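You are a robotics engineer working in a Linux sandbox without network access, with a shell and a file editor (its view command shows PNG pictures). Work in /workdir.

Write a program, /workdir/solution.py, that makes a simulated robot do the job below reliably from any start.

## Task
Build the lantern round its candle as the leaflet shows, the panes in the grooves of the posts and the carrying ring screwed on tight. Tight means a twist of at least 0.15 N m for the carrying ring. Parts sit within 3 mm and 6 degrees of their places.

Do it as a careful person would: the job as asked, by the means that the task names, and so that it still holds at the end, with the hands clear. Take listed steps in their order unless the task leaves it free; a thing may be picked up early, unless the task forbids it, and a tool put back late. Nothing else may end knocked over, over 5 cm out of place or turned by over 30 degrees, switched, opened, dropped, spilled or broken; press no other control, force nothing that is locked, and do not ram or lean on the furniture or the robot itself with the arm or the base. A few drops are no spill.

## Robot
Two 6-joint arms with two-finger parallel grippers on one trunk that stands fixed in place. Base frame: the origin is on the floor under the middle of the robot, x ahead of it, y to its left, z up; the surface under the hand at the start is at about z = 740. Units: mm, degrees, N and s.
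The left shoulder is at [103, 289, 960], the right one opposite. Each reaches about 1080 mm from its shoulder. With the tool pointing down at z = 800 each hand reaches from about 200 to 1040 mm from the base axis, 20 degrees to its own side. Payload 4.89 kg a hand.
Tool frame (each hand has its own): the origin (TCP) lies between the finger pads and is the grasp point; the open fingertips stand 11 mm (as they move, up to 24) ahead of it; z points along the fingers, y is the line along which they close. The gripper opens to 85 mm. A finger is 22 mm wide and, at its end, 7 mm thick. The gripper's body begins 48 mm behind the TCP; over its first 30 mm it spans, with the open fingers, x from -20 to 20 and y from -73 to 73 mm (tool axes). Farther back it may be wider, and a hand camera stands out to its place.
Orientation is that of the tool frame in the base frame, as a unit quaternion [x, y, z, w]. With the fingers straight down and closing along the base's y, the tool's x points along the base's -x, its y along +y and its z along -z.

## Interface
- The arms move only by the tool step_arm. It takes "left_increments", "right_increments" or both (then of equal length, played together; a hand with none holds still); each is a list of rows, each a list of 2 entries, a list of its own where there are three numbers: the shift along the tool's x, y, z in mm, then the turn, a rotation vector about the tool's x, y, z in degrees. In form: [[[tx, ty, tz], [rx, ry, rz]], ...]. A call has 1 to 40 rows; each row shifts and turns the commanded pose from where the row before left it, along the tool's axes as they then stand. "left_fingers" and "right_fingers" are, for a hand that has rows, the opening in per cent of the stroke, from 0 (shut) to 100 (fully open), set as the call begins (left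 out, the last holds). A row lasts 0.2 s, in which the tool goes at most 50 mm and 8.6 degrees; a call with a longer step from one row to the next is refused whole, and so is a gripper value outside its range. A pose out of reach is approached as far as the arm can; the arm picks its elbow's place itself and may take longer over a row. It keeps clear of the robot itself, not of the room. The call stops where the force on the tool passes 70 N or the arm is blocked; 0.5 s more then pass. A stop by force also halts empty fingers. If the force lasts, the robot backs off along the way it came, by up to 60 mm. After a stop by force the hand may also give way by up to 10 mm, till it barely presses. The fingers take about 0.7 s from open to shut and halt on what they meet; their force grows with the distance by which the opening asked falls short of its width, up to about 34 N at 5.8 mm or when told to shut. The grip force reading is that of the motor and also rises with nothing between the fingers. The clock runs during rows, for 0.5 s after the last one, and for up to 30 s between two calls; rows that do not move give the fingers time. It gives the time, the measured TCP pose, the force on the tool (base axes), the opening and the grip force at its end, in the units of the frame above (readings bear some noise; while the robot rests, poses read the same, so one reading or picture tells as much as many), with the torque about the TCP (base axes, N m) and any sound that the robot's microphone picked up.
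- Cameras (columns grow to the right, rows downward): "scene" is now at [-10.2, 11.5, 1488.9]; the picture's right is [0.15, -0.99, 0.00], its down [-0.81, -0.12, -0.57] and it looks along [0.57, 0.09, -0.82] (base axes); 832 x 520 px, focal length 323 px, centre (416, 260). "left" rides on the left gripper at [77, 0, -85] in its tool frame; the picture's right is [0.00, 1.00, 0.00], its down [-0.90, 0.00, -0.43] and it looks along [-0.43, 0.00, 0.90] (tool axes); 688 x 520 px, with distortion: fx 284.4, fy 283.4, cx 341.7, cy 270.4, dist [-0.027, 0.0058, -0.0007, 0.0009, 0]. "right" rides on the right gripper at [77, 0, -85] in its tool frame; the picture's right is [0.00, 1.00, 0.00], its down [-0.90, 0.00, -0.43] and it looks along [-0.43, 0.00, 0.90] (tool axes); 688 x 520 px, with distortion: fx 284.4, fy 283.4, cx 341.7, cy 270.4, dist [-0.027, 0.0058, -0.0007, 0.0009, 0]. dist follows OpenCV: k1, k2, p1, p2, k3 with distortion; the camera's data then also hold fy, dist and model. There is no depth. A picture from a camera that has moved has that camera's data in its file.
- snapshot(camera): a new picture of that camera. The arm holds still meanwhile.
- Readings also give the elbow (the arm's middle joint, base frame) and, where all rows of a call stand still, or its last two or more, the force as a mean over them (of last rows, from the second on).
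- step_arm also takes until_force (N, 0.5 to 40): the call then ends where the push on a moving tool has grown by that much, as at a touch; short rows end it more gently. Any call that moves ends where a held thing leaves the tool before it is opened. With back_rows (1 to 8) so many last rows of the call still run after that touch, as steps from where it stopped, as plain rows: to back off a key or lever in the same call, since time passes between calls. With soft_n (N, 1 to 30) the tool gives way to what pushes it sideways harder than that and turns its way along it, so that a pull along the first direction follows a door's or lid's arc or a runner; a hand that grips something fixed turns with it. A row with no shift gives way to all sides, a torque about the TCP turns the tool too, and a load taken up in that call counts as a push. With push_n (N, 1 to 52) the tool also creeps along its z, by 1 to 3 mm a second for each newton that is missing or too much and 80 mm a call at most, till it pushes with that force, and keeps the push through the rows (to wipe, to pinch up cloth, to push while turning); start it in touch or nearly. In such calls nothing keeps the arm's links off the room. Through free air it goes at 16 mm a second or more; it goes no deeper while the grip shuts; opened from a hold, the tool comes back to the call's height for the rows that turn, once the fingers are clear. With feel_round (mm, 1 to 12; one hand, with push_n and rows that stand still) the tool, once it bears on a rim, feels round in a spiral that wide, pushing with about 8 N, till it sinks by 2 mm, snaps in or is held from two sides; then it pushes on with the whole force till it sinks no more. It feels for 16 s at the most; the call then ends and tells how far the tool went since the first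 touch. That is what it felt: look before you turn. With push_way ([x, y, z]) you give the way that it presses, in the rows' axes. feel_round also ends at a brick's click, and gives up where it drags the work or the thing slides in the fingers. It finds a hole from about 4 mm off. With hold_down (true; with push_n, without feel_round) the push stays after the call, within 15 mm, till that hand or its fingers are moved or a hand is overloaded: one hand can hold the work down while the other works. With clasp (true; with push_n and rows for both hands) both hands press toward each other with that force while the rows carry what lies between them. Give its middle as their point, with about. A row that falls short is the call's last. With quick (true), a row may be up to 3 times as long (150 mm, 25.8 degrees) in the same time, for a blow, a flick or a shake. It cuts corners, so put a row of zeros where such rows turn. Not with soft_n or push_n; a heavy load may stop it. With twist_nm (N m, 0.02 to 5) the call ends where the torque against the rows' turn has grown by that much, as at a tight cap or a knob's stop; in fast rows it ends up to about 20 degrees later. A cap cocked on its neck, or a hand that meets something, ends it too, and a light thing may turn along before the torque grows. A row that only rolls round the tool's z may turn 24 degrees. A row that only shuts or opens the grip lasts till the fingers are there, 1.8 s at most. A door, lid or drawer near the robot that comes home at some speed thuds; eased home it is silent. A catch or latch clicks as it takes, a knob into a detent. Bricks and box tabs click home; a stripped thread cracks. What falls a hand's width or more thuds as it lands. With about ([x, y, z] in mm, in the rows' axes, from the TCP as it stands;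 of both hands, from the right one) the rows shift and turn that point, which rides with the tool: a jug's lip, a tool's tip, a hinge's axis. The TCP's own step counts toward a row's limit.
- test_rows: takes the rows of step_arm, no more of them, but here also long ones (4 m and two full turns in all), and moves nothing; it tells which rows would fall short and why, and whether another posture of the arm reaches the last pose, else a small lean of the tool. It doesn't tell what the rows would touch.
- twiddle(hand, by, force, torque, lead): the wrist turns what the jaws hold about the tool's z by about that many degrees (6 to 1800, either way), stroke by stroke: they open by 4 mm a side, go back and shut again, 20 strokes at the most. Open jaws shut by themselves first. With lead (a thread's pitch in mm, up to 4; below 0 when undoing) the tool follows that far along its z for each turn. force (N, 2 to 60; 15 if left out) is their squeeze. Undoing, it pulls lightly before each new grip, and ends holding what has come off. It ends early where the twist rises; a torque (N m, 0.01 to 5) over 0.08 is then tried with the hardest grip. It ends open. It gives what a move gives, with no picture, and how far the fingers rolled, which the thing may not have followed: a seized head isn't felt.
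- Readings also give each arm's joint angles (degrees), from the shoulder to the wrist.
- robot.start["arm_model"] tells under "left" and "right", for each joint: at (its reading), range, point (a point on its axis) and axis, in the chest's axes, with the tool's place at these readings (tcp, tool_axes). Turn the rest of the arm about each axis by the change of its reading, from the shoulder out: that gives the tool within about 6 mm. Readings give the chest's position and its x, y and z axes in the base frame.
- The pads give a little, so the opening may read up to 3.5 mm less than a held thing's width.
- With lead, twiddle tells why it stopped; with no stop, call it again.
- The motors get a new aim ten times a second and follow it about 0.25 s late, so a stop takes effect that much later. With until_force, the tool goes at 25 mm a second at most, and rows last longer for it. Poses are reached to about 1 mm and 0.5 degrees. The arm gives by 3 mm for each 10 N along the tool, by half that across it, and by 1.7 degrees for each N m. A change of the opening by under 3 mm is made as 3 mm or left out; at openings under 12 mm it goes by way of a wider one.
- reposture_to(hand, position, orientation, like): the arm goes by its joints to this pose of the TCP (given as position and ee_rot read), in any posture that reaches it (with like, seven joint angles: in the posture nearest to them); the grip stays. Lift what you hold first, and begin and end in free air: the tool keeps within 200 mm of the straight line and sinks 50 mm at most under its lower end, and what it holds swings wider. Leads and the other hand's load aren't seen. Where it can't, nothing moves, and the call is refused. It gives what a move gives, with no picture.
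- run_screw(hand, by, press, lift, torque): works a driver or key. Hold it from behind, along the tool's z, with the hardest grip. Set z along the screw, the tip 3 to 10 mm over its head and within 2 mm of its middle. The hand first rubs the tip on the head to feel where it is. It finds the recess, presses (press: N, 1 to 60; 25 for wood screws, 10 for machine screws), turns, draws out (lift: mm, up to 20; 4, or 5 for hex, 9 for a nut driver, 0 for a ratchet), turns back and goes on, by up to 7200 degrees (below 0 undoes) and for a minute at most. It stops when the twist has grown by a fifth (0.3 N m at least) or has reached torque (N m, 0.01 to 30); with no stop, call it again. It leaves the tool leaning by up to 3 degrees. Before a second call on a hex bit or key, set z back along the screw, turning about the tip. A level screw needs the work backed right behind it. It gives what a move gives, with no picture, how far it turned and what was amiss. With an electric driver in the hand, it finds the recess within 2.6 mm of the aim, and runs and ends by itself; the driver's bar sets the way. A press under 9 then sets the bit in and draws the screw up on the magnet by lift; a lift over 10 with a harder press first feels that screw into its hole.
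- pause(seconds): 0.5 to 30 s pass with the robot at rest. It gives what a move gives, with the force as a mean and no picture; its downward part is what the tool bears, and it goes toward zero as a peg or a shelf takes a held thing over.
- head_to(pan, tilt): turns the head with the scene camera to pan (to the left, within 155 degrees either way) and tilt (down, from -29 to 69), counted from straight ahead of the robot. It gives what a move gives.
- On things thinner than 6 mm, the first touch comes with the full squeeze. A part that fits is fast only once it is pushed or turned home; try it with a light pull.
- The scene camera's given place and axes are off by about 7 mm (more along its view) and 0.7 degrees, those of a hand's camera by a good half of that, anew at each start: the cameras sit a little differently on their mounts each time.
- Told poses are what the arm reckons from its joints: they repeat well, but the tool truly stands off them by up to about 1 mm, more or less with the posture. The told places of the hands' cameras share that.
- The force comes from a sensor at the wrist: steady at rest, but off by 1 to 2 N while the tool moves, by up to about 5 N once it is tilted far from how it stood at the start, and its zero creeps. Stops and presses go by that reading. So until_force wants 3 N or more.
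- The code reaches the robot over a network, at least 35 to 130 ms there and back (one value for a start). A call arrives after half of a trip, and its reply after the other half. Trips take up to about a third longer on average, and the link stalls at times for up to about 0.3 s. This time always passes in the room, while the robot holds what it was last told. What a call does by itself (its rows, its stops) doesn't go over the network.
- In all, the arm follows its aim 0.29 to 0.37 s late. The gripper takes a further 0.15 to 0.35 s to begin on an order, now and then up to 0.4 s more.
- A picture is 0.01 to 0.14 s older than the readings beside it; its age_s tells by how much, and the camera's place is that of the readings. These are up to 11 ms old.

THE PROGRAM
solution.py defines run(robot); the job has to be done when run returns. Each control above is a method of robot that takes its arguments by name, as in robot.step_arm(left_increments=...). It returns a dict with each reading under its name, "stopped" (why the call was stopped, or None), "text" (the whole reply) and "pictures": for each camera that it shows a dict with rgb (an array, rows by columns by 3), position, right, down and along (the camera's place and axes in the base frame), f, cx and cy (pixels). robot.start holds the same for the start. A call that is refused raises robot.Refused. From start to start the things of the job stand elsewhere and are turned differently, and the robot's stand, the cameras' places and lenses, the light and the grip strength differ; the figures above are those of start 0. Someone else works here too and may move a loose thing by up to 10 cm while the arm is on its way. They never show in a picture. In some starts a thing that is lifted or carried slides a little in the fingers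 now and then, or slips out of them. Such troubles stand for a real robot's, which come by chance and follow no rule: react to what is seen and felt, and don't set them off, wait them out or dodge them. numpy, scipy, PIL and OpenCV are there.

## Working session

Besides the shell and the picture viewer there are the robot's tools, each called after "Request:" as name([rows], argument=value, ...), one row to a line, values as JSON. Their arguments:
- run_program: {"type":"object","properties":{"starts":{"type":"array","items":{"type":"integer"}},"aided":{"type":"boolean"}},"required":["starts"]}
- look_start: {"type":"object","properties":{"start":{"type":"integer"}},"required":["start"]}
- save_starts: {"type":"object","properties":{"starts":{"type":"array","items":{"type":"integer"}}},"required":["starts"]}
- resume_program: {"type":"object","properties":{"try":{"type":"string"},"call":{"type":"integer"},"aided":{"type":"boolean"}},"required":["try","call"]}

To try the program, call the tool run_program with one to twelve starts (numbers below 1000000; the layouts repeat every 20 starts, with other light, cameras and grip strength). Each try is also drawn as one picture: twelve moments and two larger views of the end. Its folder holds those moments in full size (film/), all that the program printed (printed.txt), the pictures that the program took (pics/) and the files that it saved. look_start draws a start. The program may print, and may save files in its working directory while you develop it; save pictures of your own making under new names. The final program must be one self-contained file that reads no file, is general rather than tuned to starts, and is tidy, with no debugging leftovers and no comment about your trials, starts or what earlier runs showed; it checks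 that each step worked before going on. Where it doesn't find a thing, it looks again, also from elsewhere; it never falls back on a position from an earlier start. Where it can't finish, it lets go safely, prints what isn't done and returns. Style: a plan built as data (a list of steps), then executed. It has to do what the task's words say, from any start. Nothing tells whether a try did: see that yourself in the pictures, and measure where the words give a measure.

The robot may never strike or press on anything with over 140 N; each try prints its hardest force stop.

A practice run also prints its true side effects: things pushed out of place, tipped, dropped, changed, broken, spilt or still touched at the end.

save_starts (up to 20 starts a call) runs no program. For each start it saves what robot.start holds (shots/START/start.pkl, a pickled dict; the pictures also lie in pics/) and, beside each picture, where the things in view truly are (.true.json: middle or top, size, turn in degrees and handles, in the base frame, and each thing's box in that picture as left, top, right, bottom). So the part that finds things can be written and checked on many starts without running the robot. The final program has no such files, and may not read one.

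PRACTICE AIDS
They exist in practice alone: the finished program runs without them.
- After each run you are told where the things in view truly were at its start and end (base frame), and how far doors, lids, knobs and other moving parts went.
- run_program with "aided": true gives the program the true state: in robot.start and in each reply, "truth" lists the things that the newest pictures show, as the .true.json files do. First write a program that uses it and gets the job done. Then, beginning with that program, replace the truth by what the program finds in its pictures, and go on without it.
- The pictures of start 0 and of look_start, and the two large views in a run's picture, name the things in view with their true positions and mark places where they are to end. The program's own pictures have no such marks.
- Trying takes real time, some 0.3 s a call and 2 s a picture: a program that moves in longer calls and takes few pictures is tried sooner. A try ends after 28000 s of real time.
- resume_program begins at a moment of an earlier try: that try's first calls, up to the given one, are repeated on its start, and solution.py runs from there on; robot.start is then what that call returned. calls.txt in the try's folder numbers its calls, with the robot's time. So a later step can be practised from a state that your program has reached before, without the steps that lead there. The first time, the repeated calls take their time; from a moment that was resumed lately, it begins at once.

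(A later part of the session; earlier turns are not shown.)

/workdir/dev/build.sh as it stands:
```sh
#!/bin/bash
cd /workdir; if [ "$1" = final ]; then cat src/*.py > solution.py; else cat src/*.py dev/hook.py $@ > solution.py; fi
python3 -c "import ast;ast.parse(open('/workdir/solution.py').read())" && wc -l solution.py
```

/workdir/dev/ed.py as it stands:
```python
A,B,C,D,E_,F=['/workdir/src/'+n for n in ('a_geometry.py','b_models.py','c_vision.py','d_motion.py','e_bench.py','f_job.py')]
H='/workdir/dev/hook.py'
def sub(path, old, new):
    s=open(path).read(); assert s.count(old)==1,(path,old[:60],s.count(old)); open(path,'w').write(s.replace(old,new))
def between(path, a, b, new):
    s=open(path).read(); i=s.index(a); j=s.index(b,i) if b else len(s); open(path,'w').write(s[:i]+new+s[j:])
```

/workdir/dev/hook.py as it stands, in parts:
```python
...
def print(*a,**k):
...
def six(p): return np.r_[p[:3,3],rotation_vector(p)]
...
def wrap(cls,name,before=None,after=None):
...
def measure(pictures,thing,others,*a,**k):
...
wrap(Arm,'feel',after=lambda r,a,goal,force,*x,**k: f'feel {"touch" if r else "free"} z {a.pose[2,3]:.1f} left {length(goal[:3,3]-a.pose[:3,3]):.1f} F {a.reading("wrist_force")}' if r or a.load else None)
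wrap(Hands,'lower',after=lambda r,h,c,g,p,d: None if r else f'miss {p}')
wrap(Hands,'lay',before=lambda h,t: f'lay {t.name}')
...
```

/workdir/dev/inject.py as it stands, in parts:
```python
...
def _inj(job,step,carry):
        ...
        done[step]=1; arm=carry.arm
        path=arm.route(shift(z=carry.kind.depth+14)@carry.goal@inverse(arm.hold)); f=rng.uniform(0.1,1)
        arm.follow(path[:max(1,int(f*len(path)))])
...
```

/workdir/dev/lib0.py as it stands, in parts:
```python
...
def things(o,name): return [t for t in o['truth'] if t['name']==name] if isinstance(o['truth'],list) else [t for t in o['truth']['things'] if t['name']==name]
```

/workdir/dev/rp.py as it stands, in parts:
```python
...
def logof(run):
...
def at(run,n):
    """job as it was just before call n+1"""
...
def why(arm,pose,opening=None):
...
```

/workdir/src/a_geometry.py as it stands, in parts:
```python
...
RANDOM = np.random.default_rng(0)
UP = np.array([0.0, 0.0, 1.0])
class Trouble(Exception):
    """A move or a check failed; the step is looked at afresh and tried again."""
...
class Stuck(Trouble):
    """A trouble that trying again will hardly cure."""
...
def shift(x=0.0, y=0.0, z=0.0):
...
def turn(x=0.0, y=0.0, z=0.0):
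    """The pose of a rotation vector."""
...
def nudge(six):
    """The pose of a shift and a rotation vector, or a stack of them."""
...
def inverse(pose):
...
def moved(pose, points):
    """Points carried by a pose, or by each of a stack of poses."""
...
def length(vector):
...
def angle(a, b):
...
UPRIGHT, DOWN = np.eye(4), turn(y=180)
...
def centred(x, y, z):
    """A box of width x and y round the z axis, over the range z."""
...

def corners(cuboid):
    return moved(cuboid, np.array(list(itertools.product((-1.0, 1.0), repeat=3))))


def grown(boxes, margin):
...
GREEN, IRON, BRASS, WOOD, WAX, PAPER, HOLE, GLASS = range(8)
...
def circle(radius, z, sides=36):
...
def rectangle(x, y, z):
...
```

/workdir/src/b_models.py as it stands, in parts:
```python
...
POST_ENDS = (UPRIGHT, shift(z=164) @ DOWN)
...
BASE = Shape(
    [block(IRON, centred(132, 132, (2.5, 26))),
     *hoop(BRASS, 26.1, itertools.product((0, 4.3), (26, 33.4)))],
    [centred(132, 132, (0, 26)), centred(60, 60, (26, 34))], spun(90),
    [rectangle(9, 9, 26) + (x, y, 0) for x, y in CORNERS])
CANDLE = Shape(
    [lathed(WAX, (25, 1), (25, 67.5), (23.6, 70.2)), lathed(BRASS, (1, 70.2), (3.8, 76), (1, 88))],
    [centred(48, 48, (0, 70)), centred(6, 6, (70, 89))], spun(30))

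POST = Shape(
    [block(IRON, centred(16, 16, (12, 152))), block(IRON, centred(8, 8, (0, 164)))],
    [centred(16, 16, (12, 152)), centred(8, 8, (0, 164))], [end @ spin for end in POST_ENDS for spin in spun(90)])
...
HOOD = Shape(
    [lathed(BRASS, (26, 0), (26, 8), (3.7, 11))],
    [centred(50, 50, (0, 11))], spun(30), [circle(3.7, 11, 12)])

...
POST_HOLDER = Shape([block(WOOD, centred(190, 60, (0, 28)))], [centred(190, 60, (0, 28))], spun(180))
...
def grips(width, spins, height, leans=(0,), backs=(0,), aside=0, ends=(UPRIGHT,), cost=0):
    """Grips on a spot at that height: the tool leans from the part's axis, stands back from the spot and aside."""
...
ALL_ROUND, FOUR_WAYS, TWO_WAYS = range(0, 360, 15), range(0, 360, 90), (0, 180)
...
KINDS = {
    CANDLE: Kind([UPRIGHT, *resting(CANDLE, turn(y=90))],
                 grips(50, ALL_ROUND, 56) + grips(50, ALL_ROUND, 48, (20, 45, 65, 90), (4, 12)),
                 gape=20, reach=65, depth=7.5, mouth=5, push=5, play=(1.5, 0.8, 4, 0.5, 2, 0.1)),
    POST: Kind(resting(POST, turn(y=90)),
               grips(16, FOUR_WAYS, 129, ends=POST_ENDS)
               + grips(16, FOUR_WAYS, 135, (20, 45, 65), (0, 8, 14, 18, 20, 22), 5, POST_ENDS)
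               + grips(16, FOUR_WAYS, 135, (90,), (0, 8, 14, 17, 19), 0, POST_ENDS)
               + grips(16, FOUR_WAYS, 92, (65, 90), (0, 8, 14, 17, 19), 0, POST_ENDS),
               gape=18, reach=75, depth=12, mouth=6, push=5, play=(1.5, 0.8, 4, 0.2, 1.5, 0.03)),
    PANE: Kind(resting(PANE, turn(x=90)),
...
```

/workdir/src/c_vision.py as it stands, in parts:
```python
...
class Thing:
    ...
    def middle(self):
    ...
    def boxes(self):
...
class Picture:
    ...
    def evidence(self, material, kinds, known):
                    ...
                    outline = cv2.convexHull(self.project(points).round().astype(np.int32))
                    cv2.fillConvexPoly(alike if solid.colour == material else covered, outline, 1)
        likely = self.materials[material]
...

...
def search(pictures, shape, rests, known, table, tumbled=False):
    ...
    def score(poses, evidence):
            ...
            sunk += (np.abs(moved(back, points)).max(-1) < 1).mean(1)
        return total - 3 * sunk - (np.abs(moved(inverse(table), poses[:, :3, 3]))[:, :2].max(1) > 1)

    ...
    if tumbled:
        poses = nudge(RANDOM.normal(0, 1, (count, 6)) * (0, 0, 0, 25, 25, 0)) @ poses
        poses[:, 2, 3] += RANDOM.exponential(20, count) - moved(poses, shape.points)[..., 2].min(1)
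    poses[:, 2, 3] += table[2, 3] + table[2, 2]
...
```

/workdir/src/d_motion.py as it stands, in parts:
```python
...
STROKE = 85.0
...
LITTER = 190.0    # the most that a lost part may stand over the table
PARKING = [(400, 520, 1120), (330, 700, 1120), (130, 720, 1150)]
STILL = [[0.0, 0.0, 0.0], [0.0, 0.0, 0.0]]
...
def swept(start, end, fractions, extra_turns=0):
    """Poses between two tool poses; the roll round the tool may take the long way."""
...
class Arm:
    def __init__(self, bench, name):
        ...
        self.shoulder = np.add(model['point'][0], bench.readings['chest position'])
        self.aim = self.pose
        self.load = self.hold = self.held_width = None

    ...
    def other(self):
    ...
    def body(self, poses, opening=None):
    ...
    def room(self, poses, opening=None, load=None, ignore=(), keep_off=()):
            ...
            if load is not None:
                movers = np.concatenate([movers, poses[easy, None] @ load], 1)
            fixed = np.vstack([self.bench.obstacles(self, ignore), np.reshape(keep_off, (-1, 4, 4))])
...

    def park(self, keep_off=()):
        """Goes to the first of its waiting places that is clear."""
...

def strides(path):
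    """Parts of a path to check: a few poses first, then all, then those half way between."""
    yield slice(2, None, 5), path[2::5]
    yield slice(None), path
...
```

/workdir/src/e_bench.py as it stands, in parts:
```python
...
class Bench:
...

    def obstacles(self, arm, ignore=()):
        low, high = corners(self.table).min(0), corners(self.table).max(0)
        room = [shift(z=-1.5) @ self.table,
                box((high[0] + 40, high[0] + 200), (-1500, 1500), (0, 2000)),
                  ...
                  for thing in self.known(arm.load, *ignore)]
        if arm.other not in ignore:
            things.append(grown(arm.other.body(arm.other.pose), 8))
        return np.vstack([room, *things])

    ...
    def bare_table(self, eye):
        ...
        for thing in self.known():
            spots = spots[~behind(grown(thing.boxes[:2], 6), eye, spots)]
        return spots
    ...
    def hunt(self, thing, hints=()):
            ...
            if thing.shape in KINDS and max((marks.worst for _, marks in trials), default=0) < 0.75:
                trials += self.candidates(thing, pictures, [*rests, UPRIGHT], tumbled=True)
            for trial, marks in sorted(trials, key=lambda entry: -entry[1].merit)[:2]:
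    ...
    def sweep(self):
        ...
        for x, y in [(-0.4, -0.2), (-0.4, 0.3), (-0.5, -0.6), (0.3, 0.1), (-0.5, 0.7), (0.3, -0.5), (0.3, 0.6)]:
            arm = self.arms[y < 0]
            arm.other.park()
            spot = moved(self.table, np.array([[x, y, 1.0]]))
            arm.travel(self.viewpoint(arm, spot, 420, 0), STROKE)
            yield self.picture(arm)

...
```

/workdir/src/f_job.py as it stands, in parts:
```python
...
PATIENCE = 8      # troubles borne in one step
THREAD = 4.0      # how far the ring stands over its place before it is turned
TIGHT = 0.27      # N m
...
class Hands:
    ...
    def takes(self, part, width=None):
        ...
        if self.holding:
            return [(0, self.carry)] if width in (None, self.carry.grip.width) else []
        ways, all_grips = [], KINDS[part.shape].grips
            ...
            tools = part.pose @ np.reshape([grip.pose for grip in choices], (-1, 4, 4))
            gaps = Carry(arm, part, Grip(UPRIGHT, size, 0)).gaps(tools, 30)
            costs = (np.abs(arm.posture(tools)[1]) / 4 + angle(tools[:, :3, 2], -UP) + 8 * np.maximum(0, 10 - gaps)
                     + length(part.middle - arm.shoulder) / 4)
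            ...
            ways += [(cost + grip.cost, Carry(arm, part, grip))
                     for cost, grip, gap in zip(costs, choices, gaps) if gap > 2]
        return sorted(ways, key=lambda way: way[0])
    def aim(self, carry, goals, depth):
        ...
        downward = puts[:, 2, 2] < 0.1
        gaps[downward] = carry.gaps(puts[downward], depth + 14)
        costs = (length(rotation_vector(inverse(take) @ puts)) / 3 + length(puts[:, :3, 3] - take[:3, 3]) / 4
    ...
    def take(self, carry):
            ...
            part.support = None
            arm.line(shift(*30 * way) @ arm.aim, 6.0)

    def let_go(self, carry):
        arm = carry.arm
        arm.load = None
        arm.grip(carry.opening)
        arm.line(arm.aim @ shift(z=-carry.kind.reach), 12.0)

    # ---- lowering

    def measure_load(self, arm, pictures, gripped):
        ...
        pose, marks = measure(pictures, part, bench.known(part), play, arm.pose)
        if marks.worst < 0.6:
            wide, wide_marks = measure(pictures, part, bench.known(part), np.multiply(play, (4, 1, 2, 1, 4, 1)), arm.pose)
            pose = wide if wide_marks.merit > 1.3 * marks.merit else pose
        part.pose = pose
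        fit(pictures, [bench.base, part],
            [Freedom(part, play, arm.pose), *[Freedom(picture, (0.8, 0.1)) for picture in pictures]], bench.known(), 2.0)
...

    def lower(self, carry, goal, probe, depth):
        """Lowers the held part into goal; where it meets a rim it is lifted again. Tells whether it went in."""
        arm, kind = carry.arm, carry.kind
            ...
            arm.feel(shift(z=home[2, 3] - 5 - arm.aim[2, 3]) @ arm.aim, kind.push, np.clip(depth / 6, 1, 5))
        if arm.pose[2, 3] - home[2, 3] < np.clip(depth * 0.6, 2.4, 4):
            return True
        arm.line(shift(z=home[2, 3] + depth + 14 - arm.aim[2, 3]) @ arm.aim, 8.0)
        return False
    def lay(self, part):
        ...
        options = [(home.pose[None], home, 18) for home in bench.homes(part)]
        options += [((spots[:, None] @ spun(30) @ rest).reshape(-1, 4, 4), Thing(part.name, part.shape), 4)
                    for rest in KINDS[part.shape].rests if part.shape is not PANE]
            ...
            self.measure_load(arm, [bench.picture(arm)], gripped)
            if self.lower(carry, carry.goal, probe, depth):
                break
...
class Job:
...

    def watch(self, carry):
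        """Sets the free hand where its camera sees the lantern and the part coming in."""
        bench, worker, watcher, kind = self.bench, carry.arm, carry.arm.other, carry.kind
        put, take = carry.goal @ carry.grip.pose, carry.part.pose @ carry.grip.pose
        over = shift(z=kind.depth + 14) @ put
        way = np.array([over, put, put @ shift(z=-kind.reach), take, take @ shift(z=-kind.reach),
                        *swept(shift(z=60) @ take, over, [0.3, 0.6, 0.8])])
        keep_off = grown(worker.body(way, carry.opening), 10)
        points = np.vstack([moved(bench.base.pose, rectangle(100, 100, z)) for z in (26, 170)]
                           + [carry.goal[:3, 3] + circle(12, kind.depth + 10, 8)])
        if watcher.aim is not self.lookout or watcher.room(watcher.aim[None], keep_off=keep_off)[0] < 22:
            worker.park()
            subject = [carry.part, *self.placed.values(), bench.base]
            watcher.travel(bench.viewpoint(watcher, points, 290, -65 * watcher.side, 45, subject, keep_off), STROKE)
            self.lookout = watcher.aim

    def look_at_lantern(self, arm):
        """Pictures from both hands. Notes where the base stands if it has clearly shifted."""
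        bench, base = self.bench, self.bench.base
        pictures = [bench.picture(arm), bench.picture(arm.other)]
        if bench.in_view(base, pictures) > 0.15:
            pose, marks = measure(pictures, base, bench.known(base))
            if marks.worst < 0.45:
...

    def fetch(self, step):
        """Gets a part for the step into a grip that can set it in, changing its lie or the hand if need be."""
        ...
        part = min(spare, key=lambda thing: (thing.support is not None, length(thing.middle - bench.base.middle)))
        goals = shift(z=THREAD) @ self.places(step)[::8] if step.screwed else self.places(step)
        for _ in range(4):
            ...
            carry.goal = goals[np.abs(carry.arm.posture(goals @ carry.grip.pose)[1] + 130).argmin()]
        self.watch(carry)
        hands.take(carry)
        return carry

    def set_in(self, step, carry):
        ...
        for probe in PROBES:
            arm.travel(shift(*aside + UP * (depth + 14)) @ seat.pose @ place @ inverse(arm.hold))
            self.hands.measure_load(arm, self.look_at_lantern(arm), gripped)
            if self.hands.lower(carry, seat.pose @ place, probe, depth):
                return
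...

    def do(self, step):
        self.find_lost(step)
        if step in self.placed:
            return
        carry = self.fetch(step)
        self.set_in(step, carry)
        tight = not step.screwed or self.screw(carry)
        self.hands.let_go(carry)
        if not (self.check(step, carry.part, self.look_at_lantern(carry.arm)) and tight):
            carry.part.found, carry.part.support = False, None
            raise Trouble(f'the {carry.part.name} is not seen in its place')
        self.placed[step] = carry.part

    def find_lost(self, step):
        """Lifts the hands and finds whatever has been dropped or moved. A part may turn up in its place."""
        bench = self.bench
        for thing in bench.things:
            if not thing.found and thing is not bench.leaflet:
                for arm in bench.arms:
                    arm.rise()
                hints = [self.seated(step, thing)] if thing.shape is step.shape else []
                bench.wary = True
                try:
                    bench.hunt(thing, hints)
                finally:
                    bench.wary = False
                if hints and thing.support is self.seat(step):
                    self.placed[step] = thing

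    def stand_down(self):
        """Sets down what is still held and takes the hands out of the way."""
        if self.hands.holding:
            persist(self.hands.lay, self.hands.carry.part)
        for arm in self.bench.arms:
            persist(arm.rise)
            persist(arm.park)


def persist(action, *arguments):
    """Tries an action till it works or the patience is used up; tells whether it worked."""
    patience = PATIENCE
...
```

View /workdir/tmp/a.png

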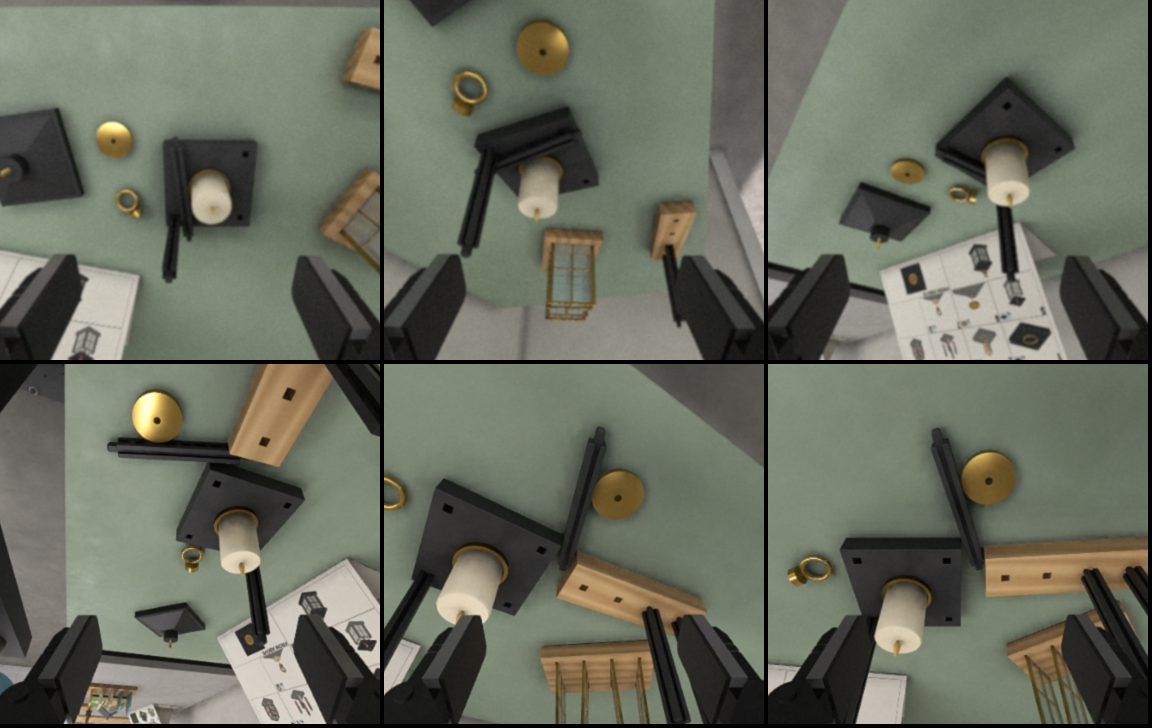

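```bash
cd /workdir && cp -r src tmp/src_v2 && cat > tmp/e.py <<'E'
exec(open('/workdir/dev/ed.py').read())
# geometry: round boxes
sub(A,'''def corners(cuboid):''','''def octagon(width, z):
    """Four boxes that wrap a round piece."""
    return [turn(z=spin) @ centred(width, 0.41 * width, z) for spin in (0, 45, 90, 135)]


def corners(cuboid):''')
sub(B,"[centred(132, 132, (0, 26)), centred(60, 60, (26, 34))]","[centred(132, 132, (0, 26)), *octagon(60, (26, 34))]")
sub(B,"[centred(48, 48, (0, 70)), centred(6, 6, (70, 89))]","[*octagon(50, (0, 70)), centred(6, 6, (70, 89))]")
sub(B,"[centred(50, 50, (0, 11))]","octagon(52, (0, 10))")
sub(B,'''               + grips(16, FOUR_WAYS, 135, (90,), (0, 8, 14, 17, 19), 0, POST_ENDS)
               + grips(16, FOUR_WAYS, 92, (65, 90), (0, 8, 14, 17, 19), 0, POST_ENDS),
               gape=18,''','''               + [grip for height in (82, 101, 120, 140)
                  for grip in grips(16, FOUR_WAYS, height, (90,), (0, 8, 14, 17, 19), 0, POST_ENDS)],
               gape=14,''')
# motion
sub(D,"PARKING = [","SAG = 22.0        # how far a carried part may slide down in the fingers\nPARKING = [")
sub(D,"        self.aim = self.pose\n        self.load = self.hold","        self.parking = np.array([shift(x, y * self.side, z) @ DOWN for x, y, z in PARKING])\n        self.aim = self.pose\n        self.load = self.hold")
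sub(D,"                movers = np.concatenate([movers, poses[easy, None] @ load], 1)","                carried = poses[easy, None] @ load\n                movers = np.concatenate([movers, carried, shift(z=-SAG) @ carried], 1)")
between(D,"    def park(self","\n\ndef strides",'''    def park(self, keep_off=(), second=False):
        """Goes to the first of its waiting places that is clear; the other arm goes first if it is in the way."""
        room = self.room(self.parking, STROKE, self.carried(), keep_off=keep_off)
        there = length((self.parking - self.aim)[:, :3, 3]) < 5
        best, opening = (np.minimum(room, 30) + 5 * there).argmax(), None if self.load else STROKE
        if there[best]:
            return
        try:
            path = self.route(self.parking[best], opening)
        except Trouble:
            if second:
                raise
            self.other.park(second=True)
            path = self.route(self.parking[best], opening)
        self.follow(path, opening)
''')
# bench
sub(E_,'''        if arm.other not in ignore:
            things.append(grown(arm.other.body(arm.other.pose), 8))
        return np.vstack([room, *things])''','''        other = arm.other.body(arm.other.parking[0] if arm.other in ignore else arm.other.pose)
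        return np.vstack([room, *things, grown(other, 8)])''')
sub(E_,'''    def obstacles(self, arm, ignore=()):
''','''    def obstacles(self, arm, ignore=()):
        """Boxes round all that the arm has to keep off. The other arm, if ignored, counts as parked."""
''')
sub(E_,"grown(thing.boxes[:2], 6)","grown(thing.boxes, 6)")
sub(E_,'''                trials += self.candidates(thing, pictures, [*rests, UPRIGHT], tumbled=True)''','''                for floor in {0, *[round(hint.pose[2, 3] - self.level) for hint in hints if hint.pose[2, 3] > self.level + 200]}:
                    trials += self.candidates(thing, pictures, shift(z=floor) @ [*rests, UPRIGHT], tumbled=True)''')
sub(E_,'''            arm = self.arms[y < 0]
            arm.other.park()
            spot = moved(self.table, np.array([[x, y, 1.0]]))
            arm.travel(self.viewpoint(arm, spot, 420, 0), STROKE)
            yield self.picture(arm)''','''            yield from self.views(None, moved(self.table, np.array([[x, y, 1.0]])), 420, [(0, 0)])''')
# vision
sub(C,"alike if solid.colour == material else covered","alike if solid.colour in (material, PAPER) else covered")
sub(C,"        return total - 3 * sunk - (np.abs(moved(inverse(table), poses[:, :3, 3]))[:, :2].max(1) > 1)","""        off_table = np.abs(moved(inverse(table), poses[:, :3, 3]))[:, :2].max(1) > 1
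        return total - 3 * sunk - off_table - (poses[:, 2, 2] < -0.6) * (shape is CANDLE)""")
sub(C,'''        poses = nudge(RANDOM.normal(0, 1, (count, 6)) * (0, 0, 0, 25, 25, 0)) @ poses
        poses[:, 2, 3] += RANDOM.exponential(20, count) - moved(poses, shape.points)[..., 2].min(1)''','''        lowest = moved(poses, shape.points)[..., 2].min(1) + RANDOM.exponential(20, count)
        poses = nudge(RANDOM.normal(0, 1, (count, 6)) * (0, 0, 0, 25, 25, 0)) @ poses
        poses[:, 2, 3] += lowest - moved(poses, shape.points)[..., 2].min(1)''')
# job
sub(F,"THREAD = 4.0 ","HOVER = 32.0      # how far over the rim of its place a part is carried and looked at\nLIFT = 50.0       # how far a part is lifted straight from where it lay\nTHREAD = 4.0 ")
sub(F,'''            return [(0, self.carry)] if width in (None, self.carry.grip.width) else []''','''            grip = replace(self.carry.grip, pose=inverse(self.carry.arm.hold))
            return [(0, replace(self.carry, grip=grip))] if width in (None, grip.width) else []''')
sub(F,"gaps(tools, 30)","gaps(tools, LIFT)")
sub(F,"carry.gaps(puts[downward], depth + 14)","carry.gaps(puts[downward], depth + HOVER)")
sub(F,"arm.line(shift(*30 * way) @ arm.aim, 6.0)","arm.line(shift(*LIFT * way) @ arm.aim, 8.0)")
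sub(F,'''        if marks.worst < 0.6:
            wide, wide_marks = measure(pictures, part, bench.known(part), np.multiply(play, (4, 1, 2, 1, 4, 1)), arm.pose)
            pose = wide if wide_marks.merit > 1.3 * marks.merit else pose
        part.pose = pose
''','''        for swing in (4, 10, 10):
            if marks.worst < 0.6:
                wide = measure(pictures, replace(part, pose=pose), bench.known(part),
                               np.multiply(play, (4, 1, 2, 1, swing, 1)), arm.pose)
                pose, marks = wide if wide[1].merit > 1.3 * marks.merit else (pose, marks)
        part.pose = pose
''')
sub(F,'''    def lower(self, carry, goal, probe, depth):
        """Lowers the held part into goal; where it meets a rim it is lifted again. Tells whether it went in."""''','''    def lower(self, carry, goal, probe, depth, proud):
        """Lowers the held part into goal. If it stays too proud it is lifted again. Tells whether it went in."""''')
sub(F,"< np.clip(depth * 0.6, 2.4, 4):","< proud:")
sub(F,"home[2, 3] + depth + 14 - arm.aim[2, 3]","home[2, 3] + depth + HOVER - arm.aim[2, 3]")
sub(F,"Thing(part.name, part.shape), 4)","Thing(part.name, part.shape), 8)")
sub(F,'''        arm = carry.arm
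        self.take(carry)
        gripped = arm.hold
        for probe in PROBES:
            arm.travel(shift(z=depth + 18) @ carry.goal''','''        arm = carry.arm
        arm.other.park()
        self.take(carry)
        gripped = arm.hold
        for probe in PROBES:
            arm.travel(shift(z=depth + HOVER) @ carry.goal''')
sub(F,"if self.lower(carry, carry.goal, probe, depth):","if self.lower(carry, carry.goal, probe, depth, 6 if home.support else 15):")
between(F,"    def watch(self","    def look_at_lantern",'''    def watch(self, carry):
        """Sets the free hand where its camera sees the lantern and the part coming in, or else aside."""
        bench, worker, watcher, kind = self.bench, carry.arm, carry.arm.other, carry.kind
        put, take = carry.goal @ carry.grip.pose, carry.part.pose @ carry.grip.pose
        over = shift(z=kind.depth + HOVER) @ put
        way = [over, put, put @ shift(z=-kind.reach)]
        if not worker.load:
            way += [take, take @ shift(z=-kind.reach), *swept(shift(z=60) @ take, over, [0.3, 0.6, 0.8])]
        keep_off = grown(worker.body(np.array(way), carry.opening), 10)
        if watcher.aim is self.lookout and watcher.room(watcher.aim[None], keep_off=keep_off)[0] > 22:
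            return
        points = np.vstack([moved(bench.base.pose, rectangle(100, 100, z)) for z in (26, 170)]
                           + [carry.goal[:3, 3] + circle(12, kind.depth + HOVER, 8)])
        subject = [carry.part, *self.placed.values(), bench.base]
        worker.park()
        try:
            watcher.travel(bench.viewpoint(watcher, points, 290, -65 * watcher.side, 45, subject, keep_off), STROKE)
            self.lookout = watcher.aim
        except Trouble:
            watcher.park()

''')
between(F,"    def fetch(self","        goals = shift(z=THREAD)",'''    def fetch(self, step, part):
        """Gets the part into a grip that can set it in, changing its lie or the hand if need be."""
        hands, depth = self.hands, KINDS[step.shape].depth
''')
sub(F,'''        self.watch(carry)
        hands.take(carry)
''','''        self.watch(carry)
        hands.take(carry)
        self.watch(carry)
''')
sub(F,"UP * (depth + 14)","UP * (depth + HOVER)")
sub(F,"seat.pose @ place, probe, depth):","seat.pose @ place, probe, depth, np.clip(0.6 * depth, 2.4, 4)):")
between(F,"    def do(self","    def stand_down",'''    def do(self, step):
        self.find_lost(step)
        hands, seat = self.hands, self.seat(step)
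        spare = [thing for thing in self.bench.things if thing.shape is step.shape and thing not in self.placed.values()]
        part = hands.carry.part if hands.holding else min(
            spare, key=lambda thing: (thing.support not in (None, seat), length(thing.middle - seat.middle)))
        if part.support is not seat:
            carry = self.fetch(step, part)
            self.set_in(step, carry)
        elif step.screwed:
            carry = hands.choose(part, part.pose[None], 0, 7)
            if carry is None:
                raise Stuck(f'the {part.name} cannot be reached')
            hands.grasp(carry)
        else:
            self.placed[step] = part
            return
        tight = not step.screwed or self.screw(carry)
        hands.let_go(carry)
        if not self.check(step, part, self.look_at_lantern(carry.arm)):
            part.found, part.support = False, None
            raise Trouble(f'the {part.name} is not seen in its place')
        if not tight:
            raise Trouble(f'the {part.name} is not tight')
        self.placed[step] = part

    def find_lost(self, step):
        """Lifts the hands and finds whatever has been dropped or moved. A part may turn up in its place."""
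        bench = self.bench
        for thing in bench.things:
            if not thing.found and thing is not bench.leaflet:
                for arm in bench.arms:
                    arm.rise()
                hints = [self.seated(step, thing)] if thing.shape is step.shape else []
                bench.wary = True
                try:
                    bench.hunt(thing, hints)
                finally:
                    bench.wary = False
                if hints and step.screwed and length(thing.middle - hints[0].middle) < THREAD + 2:
                    thing.support = self.seat(step)

''')
sub(H,"wrap(Hands,'lower',after=lambda r,h,c,g,p,d:","wrap(Hands,'lower',after=lambda r,h,c,g,p,d,pr:")
sub('/workdir/dev/inject.py',"depth+14","depth+HOVER")
E
python3 tmp/e.py && dev/build.sh && cat > tmp/q.py <<'E'
exec(open('/workdir/dev/rp.py').read())
import time
for run,n,name in (('026_start15',102,'post'),('026_start12',315,'carrying ring')):
    j=at(run,n); b=j.bench; h=j.hands
    part=[t for t in b.things if t.name==name and t.support is None][0]
    t0=time.time(); w=h.takes(part); print(len(w),[(round(c),k.arm.name,k.grip.cost) for c,k in w[:5]],time.time()-t0)
E
python3 tmp/q.py
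```

```text
1960 solution.py
0 [] 0.2759084701538086
32 [(587, 'right', 416.0), (591, 'right', 428.0), (595, 'right', 440.0), (596, 'right', 402.0), (600, 'right', 414.0)] 0.10622906684875488
```

```bash
cd /workdir && cat > tmp/q.py <<'E'
exec(open('/workdir/dev/rp.py').read())
j=at('026_start15',102); b=j.bench; h=j.hands
part=[t for t in b.things if t.name=='post' and t.support is None][0]
print(six(part.pose),part.middle,[(t.name,t.middle.round()) for t in b.things if t.shape in (HOOD,BASE,POST_HOLDER)])
print([t for t in logof('026_start15')[0][101][2]['truth'] if t['name'] in('vent hood','corner post','post holder')])
part.found=False
arm=b.arms[0]; b.readings=dict(b.readings)
for g in KINDS[POST].grips:
    tool=part.pose@g.pose
    if tool[2,2]<-0.8 and g.cost in (180+12*17,180+12*19,130+12*20): print(g.cost,tool[:3,3],round(tool[2,2],2),why(arm,tool,16),'|',why(arm,tool,30))
E
python3 tmp/q.py | cut -c1-600 | head -30
```

```text
[309.9 143.1 749.1 -12.9  89.3  12.9] [388.6 166.2 749.1] [('post holder', array([459., 289., 755.])), ('base', array([491., 100., 759.])), ('vent hood', array([356., 190., 747.]))]
[{'name': 'corner post', 'centre': [453.0, 361.0, 838.0], 'size': [16.0, 16.0, 164.0], 'yaw': -86.0, 'tilt': 0, 'foot_top_z': [756.0, 920.0]}, {'name': 'corner post', 'centre': [456.0, 313.0, 838.0], 'size': [16.0, 16.0, 164.0], 'yaw': -86.0, 'tilt': 0, 'foot_top_z': [756.0, 920.0]}, {'name': 'corner post', 'centre': [388.0, 165.0, 748.0], 'size': [16.0, 16.0, 164.0], 'yaw': 106.0, 'tilt': 90, 'foot_top_z': [740.0, 756.0]}, {'name': 'corner post', 'centre': [540.0, 50.0, 836.0], 'size': [16.0, 16.0, 164.0], 'yaw': 0.0, 'tilt': 0, 'foot_top_z': [754.0, 918.0]}, {'name': 'vent hood', 'centre': [
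370 [443.2 182.3 769.4] -0.91 easy True roll -23 gap -7.0 box 6 post holder | easy True roll -23 gap -13.7 box 6 post holder
370 [443.2 182.3 769.4] -0.91 easy True roll 157 gap -7.0 box 9 post holder | easy True roll 157 gap -13.7 box 9 post holder
370 [334.  150.1 769.4] -0.91 easy True roll -50 gap -2.3 box 6 vent hood | easy True roll -50 gap -4.1 box 6 vent hood
370 [334.  150.1 769.4] -0.91 easy True roll 130 gap -2.3 box 9 vent hood | easy True roll 130 gap -4.1 box 9 vent hood
384 [388.6 166.2 766.1] -1.0 easy True roll -35 gap -4.6 box 6 vent hood | easy True roll -35 gap -8.2 box 6 vent hood
408 [388.6 166.2 768.1] -1.0 easy True roll -35 gap -4.6 box 6 vent hood | easy True roll -35 gap -6.2 box 6 vent hood
384 [388.6 166.2 766.1] -1.0 easy True roll 145 gap -4.6 box 9 vent hood | easy True roll 145 gap -8.2 box 9 vent hood
408 [388.6 166.2 768.1] -1.0 easy True roll 145 gap -4.6 box 9 vent hood | easy True roll 145 gap -6.2 box 9 vent hood
384 [388.6 166.2 766.1] -1.0 easy True roll -35 gap -4.6 box 6 vent hood | easy True roll -35 gap -8.2 box 6 vent hood
408 [388.6 166.2 768.1] -1.0 easy True roll -35 gap -4.6 box 6 vent hood | easy True roll -35 gap -6.2 box 6 vent hood
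384 [388.6 166.2 766.1] -1.0 easy True roll 145 gap -4.6 box 9 vent hood | easy True roll 145 gap -8.2 box 9 vent hood
408 [388.6 166.2 768.1] -1.0 easy True roll 145 gap -4.6 box 9 vent hood | easy True roll 145 gap -6.2 box 9 vent hood
384 [406.8 171.6 766.1] -1.0 easy True roll -34 gap 2.5 box 9 table | easy True roll -34 gap 0.9 box 9 base
408 [406.8 171.6 768.1] -1.0 easy True roll -34 gap 2.9 box 9 base | easy True roll -34 gap 0.9 box 9 base
384 [406.8 171.6 766.1] -1.0 easy True roll 146 gap 2.5 box 6 table | easy True roll 146 gap 0.9 box 6 base
408 [406.8 171.6 768.1] -1.0 easy True roll 146 gap 2.9 box 6 base | easy True roll 146 gap 0.9 box 6 base
384 [370.4 160.9 766.1] -1.0 easy True roll -37 gap -9.0 box 6 vent hood | easy True roll -37 gap -8.2 box 6 vent hood
408 [370.4 160.9 768.1] -1.0 easy True roll -37 gap -7.0 box 6 vent hood | easy True roll -37 gap -6.2 box 6 vent hood
384 [370.4 160.9 766.1] -1.0 easy True roll 143 gap -9.0 box 9 vent hood | easy True roll 143 gap -8.2 box 9 vent hood
408 [370.4 160.9 768.1] -1.0 easy True roll 143 gap -7.0 box 9 vent hood | easy True roll 143 gap -6.2 box 9 vent hood
384 [425.1 177.  766.1] -1.0 easy True roll -32 gap -5.4 box 9 base | easy True roll -32 gap -12.4 box 9 base
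408 [425.1 177.  768.1] -1.0 easy True roll -32 gap -5.4 box 9 base | easy True roll -32 gap -12.4 box 9 base
384 [425.1 177.  766.1] -1.0 easy True roll 148 gap -5.4 box 6 base | easy True roll 148 gap -12.4 box 6 base
408 [425.1 177.  768.1] -1.0 easy True roll 148 gap -5.4 box 6 base | easy True roll 148 gap -12.4 box 6 base
384 [352.2 155.5 766.1] -1.0 easy True roll -39 gap -9.0 box 6 vent hood | easy True roll -39 gap -8.2 box 6 vent hood
408 [352.2 155.5 768.1] -1.0 easy True roll -39 gap -7.0 box 6 vent hood | easy True roll -39 gap -6.2 box 6 vent hood
384 [352.2 155.5 766.1] -1.0 easy True roll 141 gap -9.0 box 9 vent hood | easy True roll 141 gap -8.2 box 9 vent hood
408 [352.2 155.5 768.1] -1.0 easy True roll 141 gap -7.0 box 9 vent hood | easy True roll 141 gap -6.2 box 9 vent hood
```

```bash
cd /workdir && cat > tmp/e.py <<'E'
exec(open('/workdir/dev/ed.py').read())
sub(F,"zip(costs, choices, gaps) if gap > 2]","zip(costs, choices, gaps) if gap > 0.5]")
sub(F,"angle(tools[:, :3, 2], -UP) + 8 * np.maximum(0, 10 - gaps)","angle(tools[:, :3, 2], -UP) + 8 * np.maximum(0, 10 - gaps) + 200 * (gaps < 2)")
E
python3 tmp/e.py && dev/build.sh
```

```text
1960 solution.py
```

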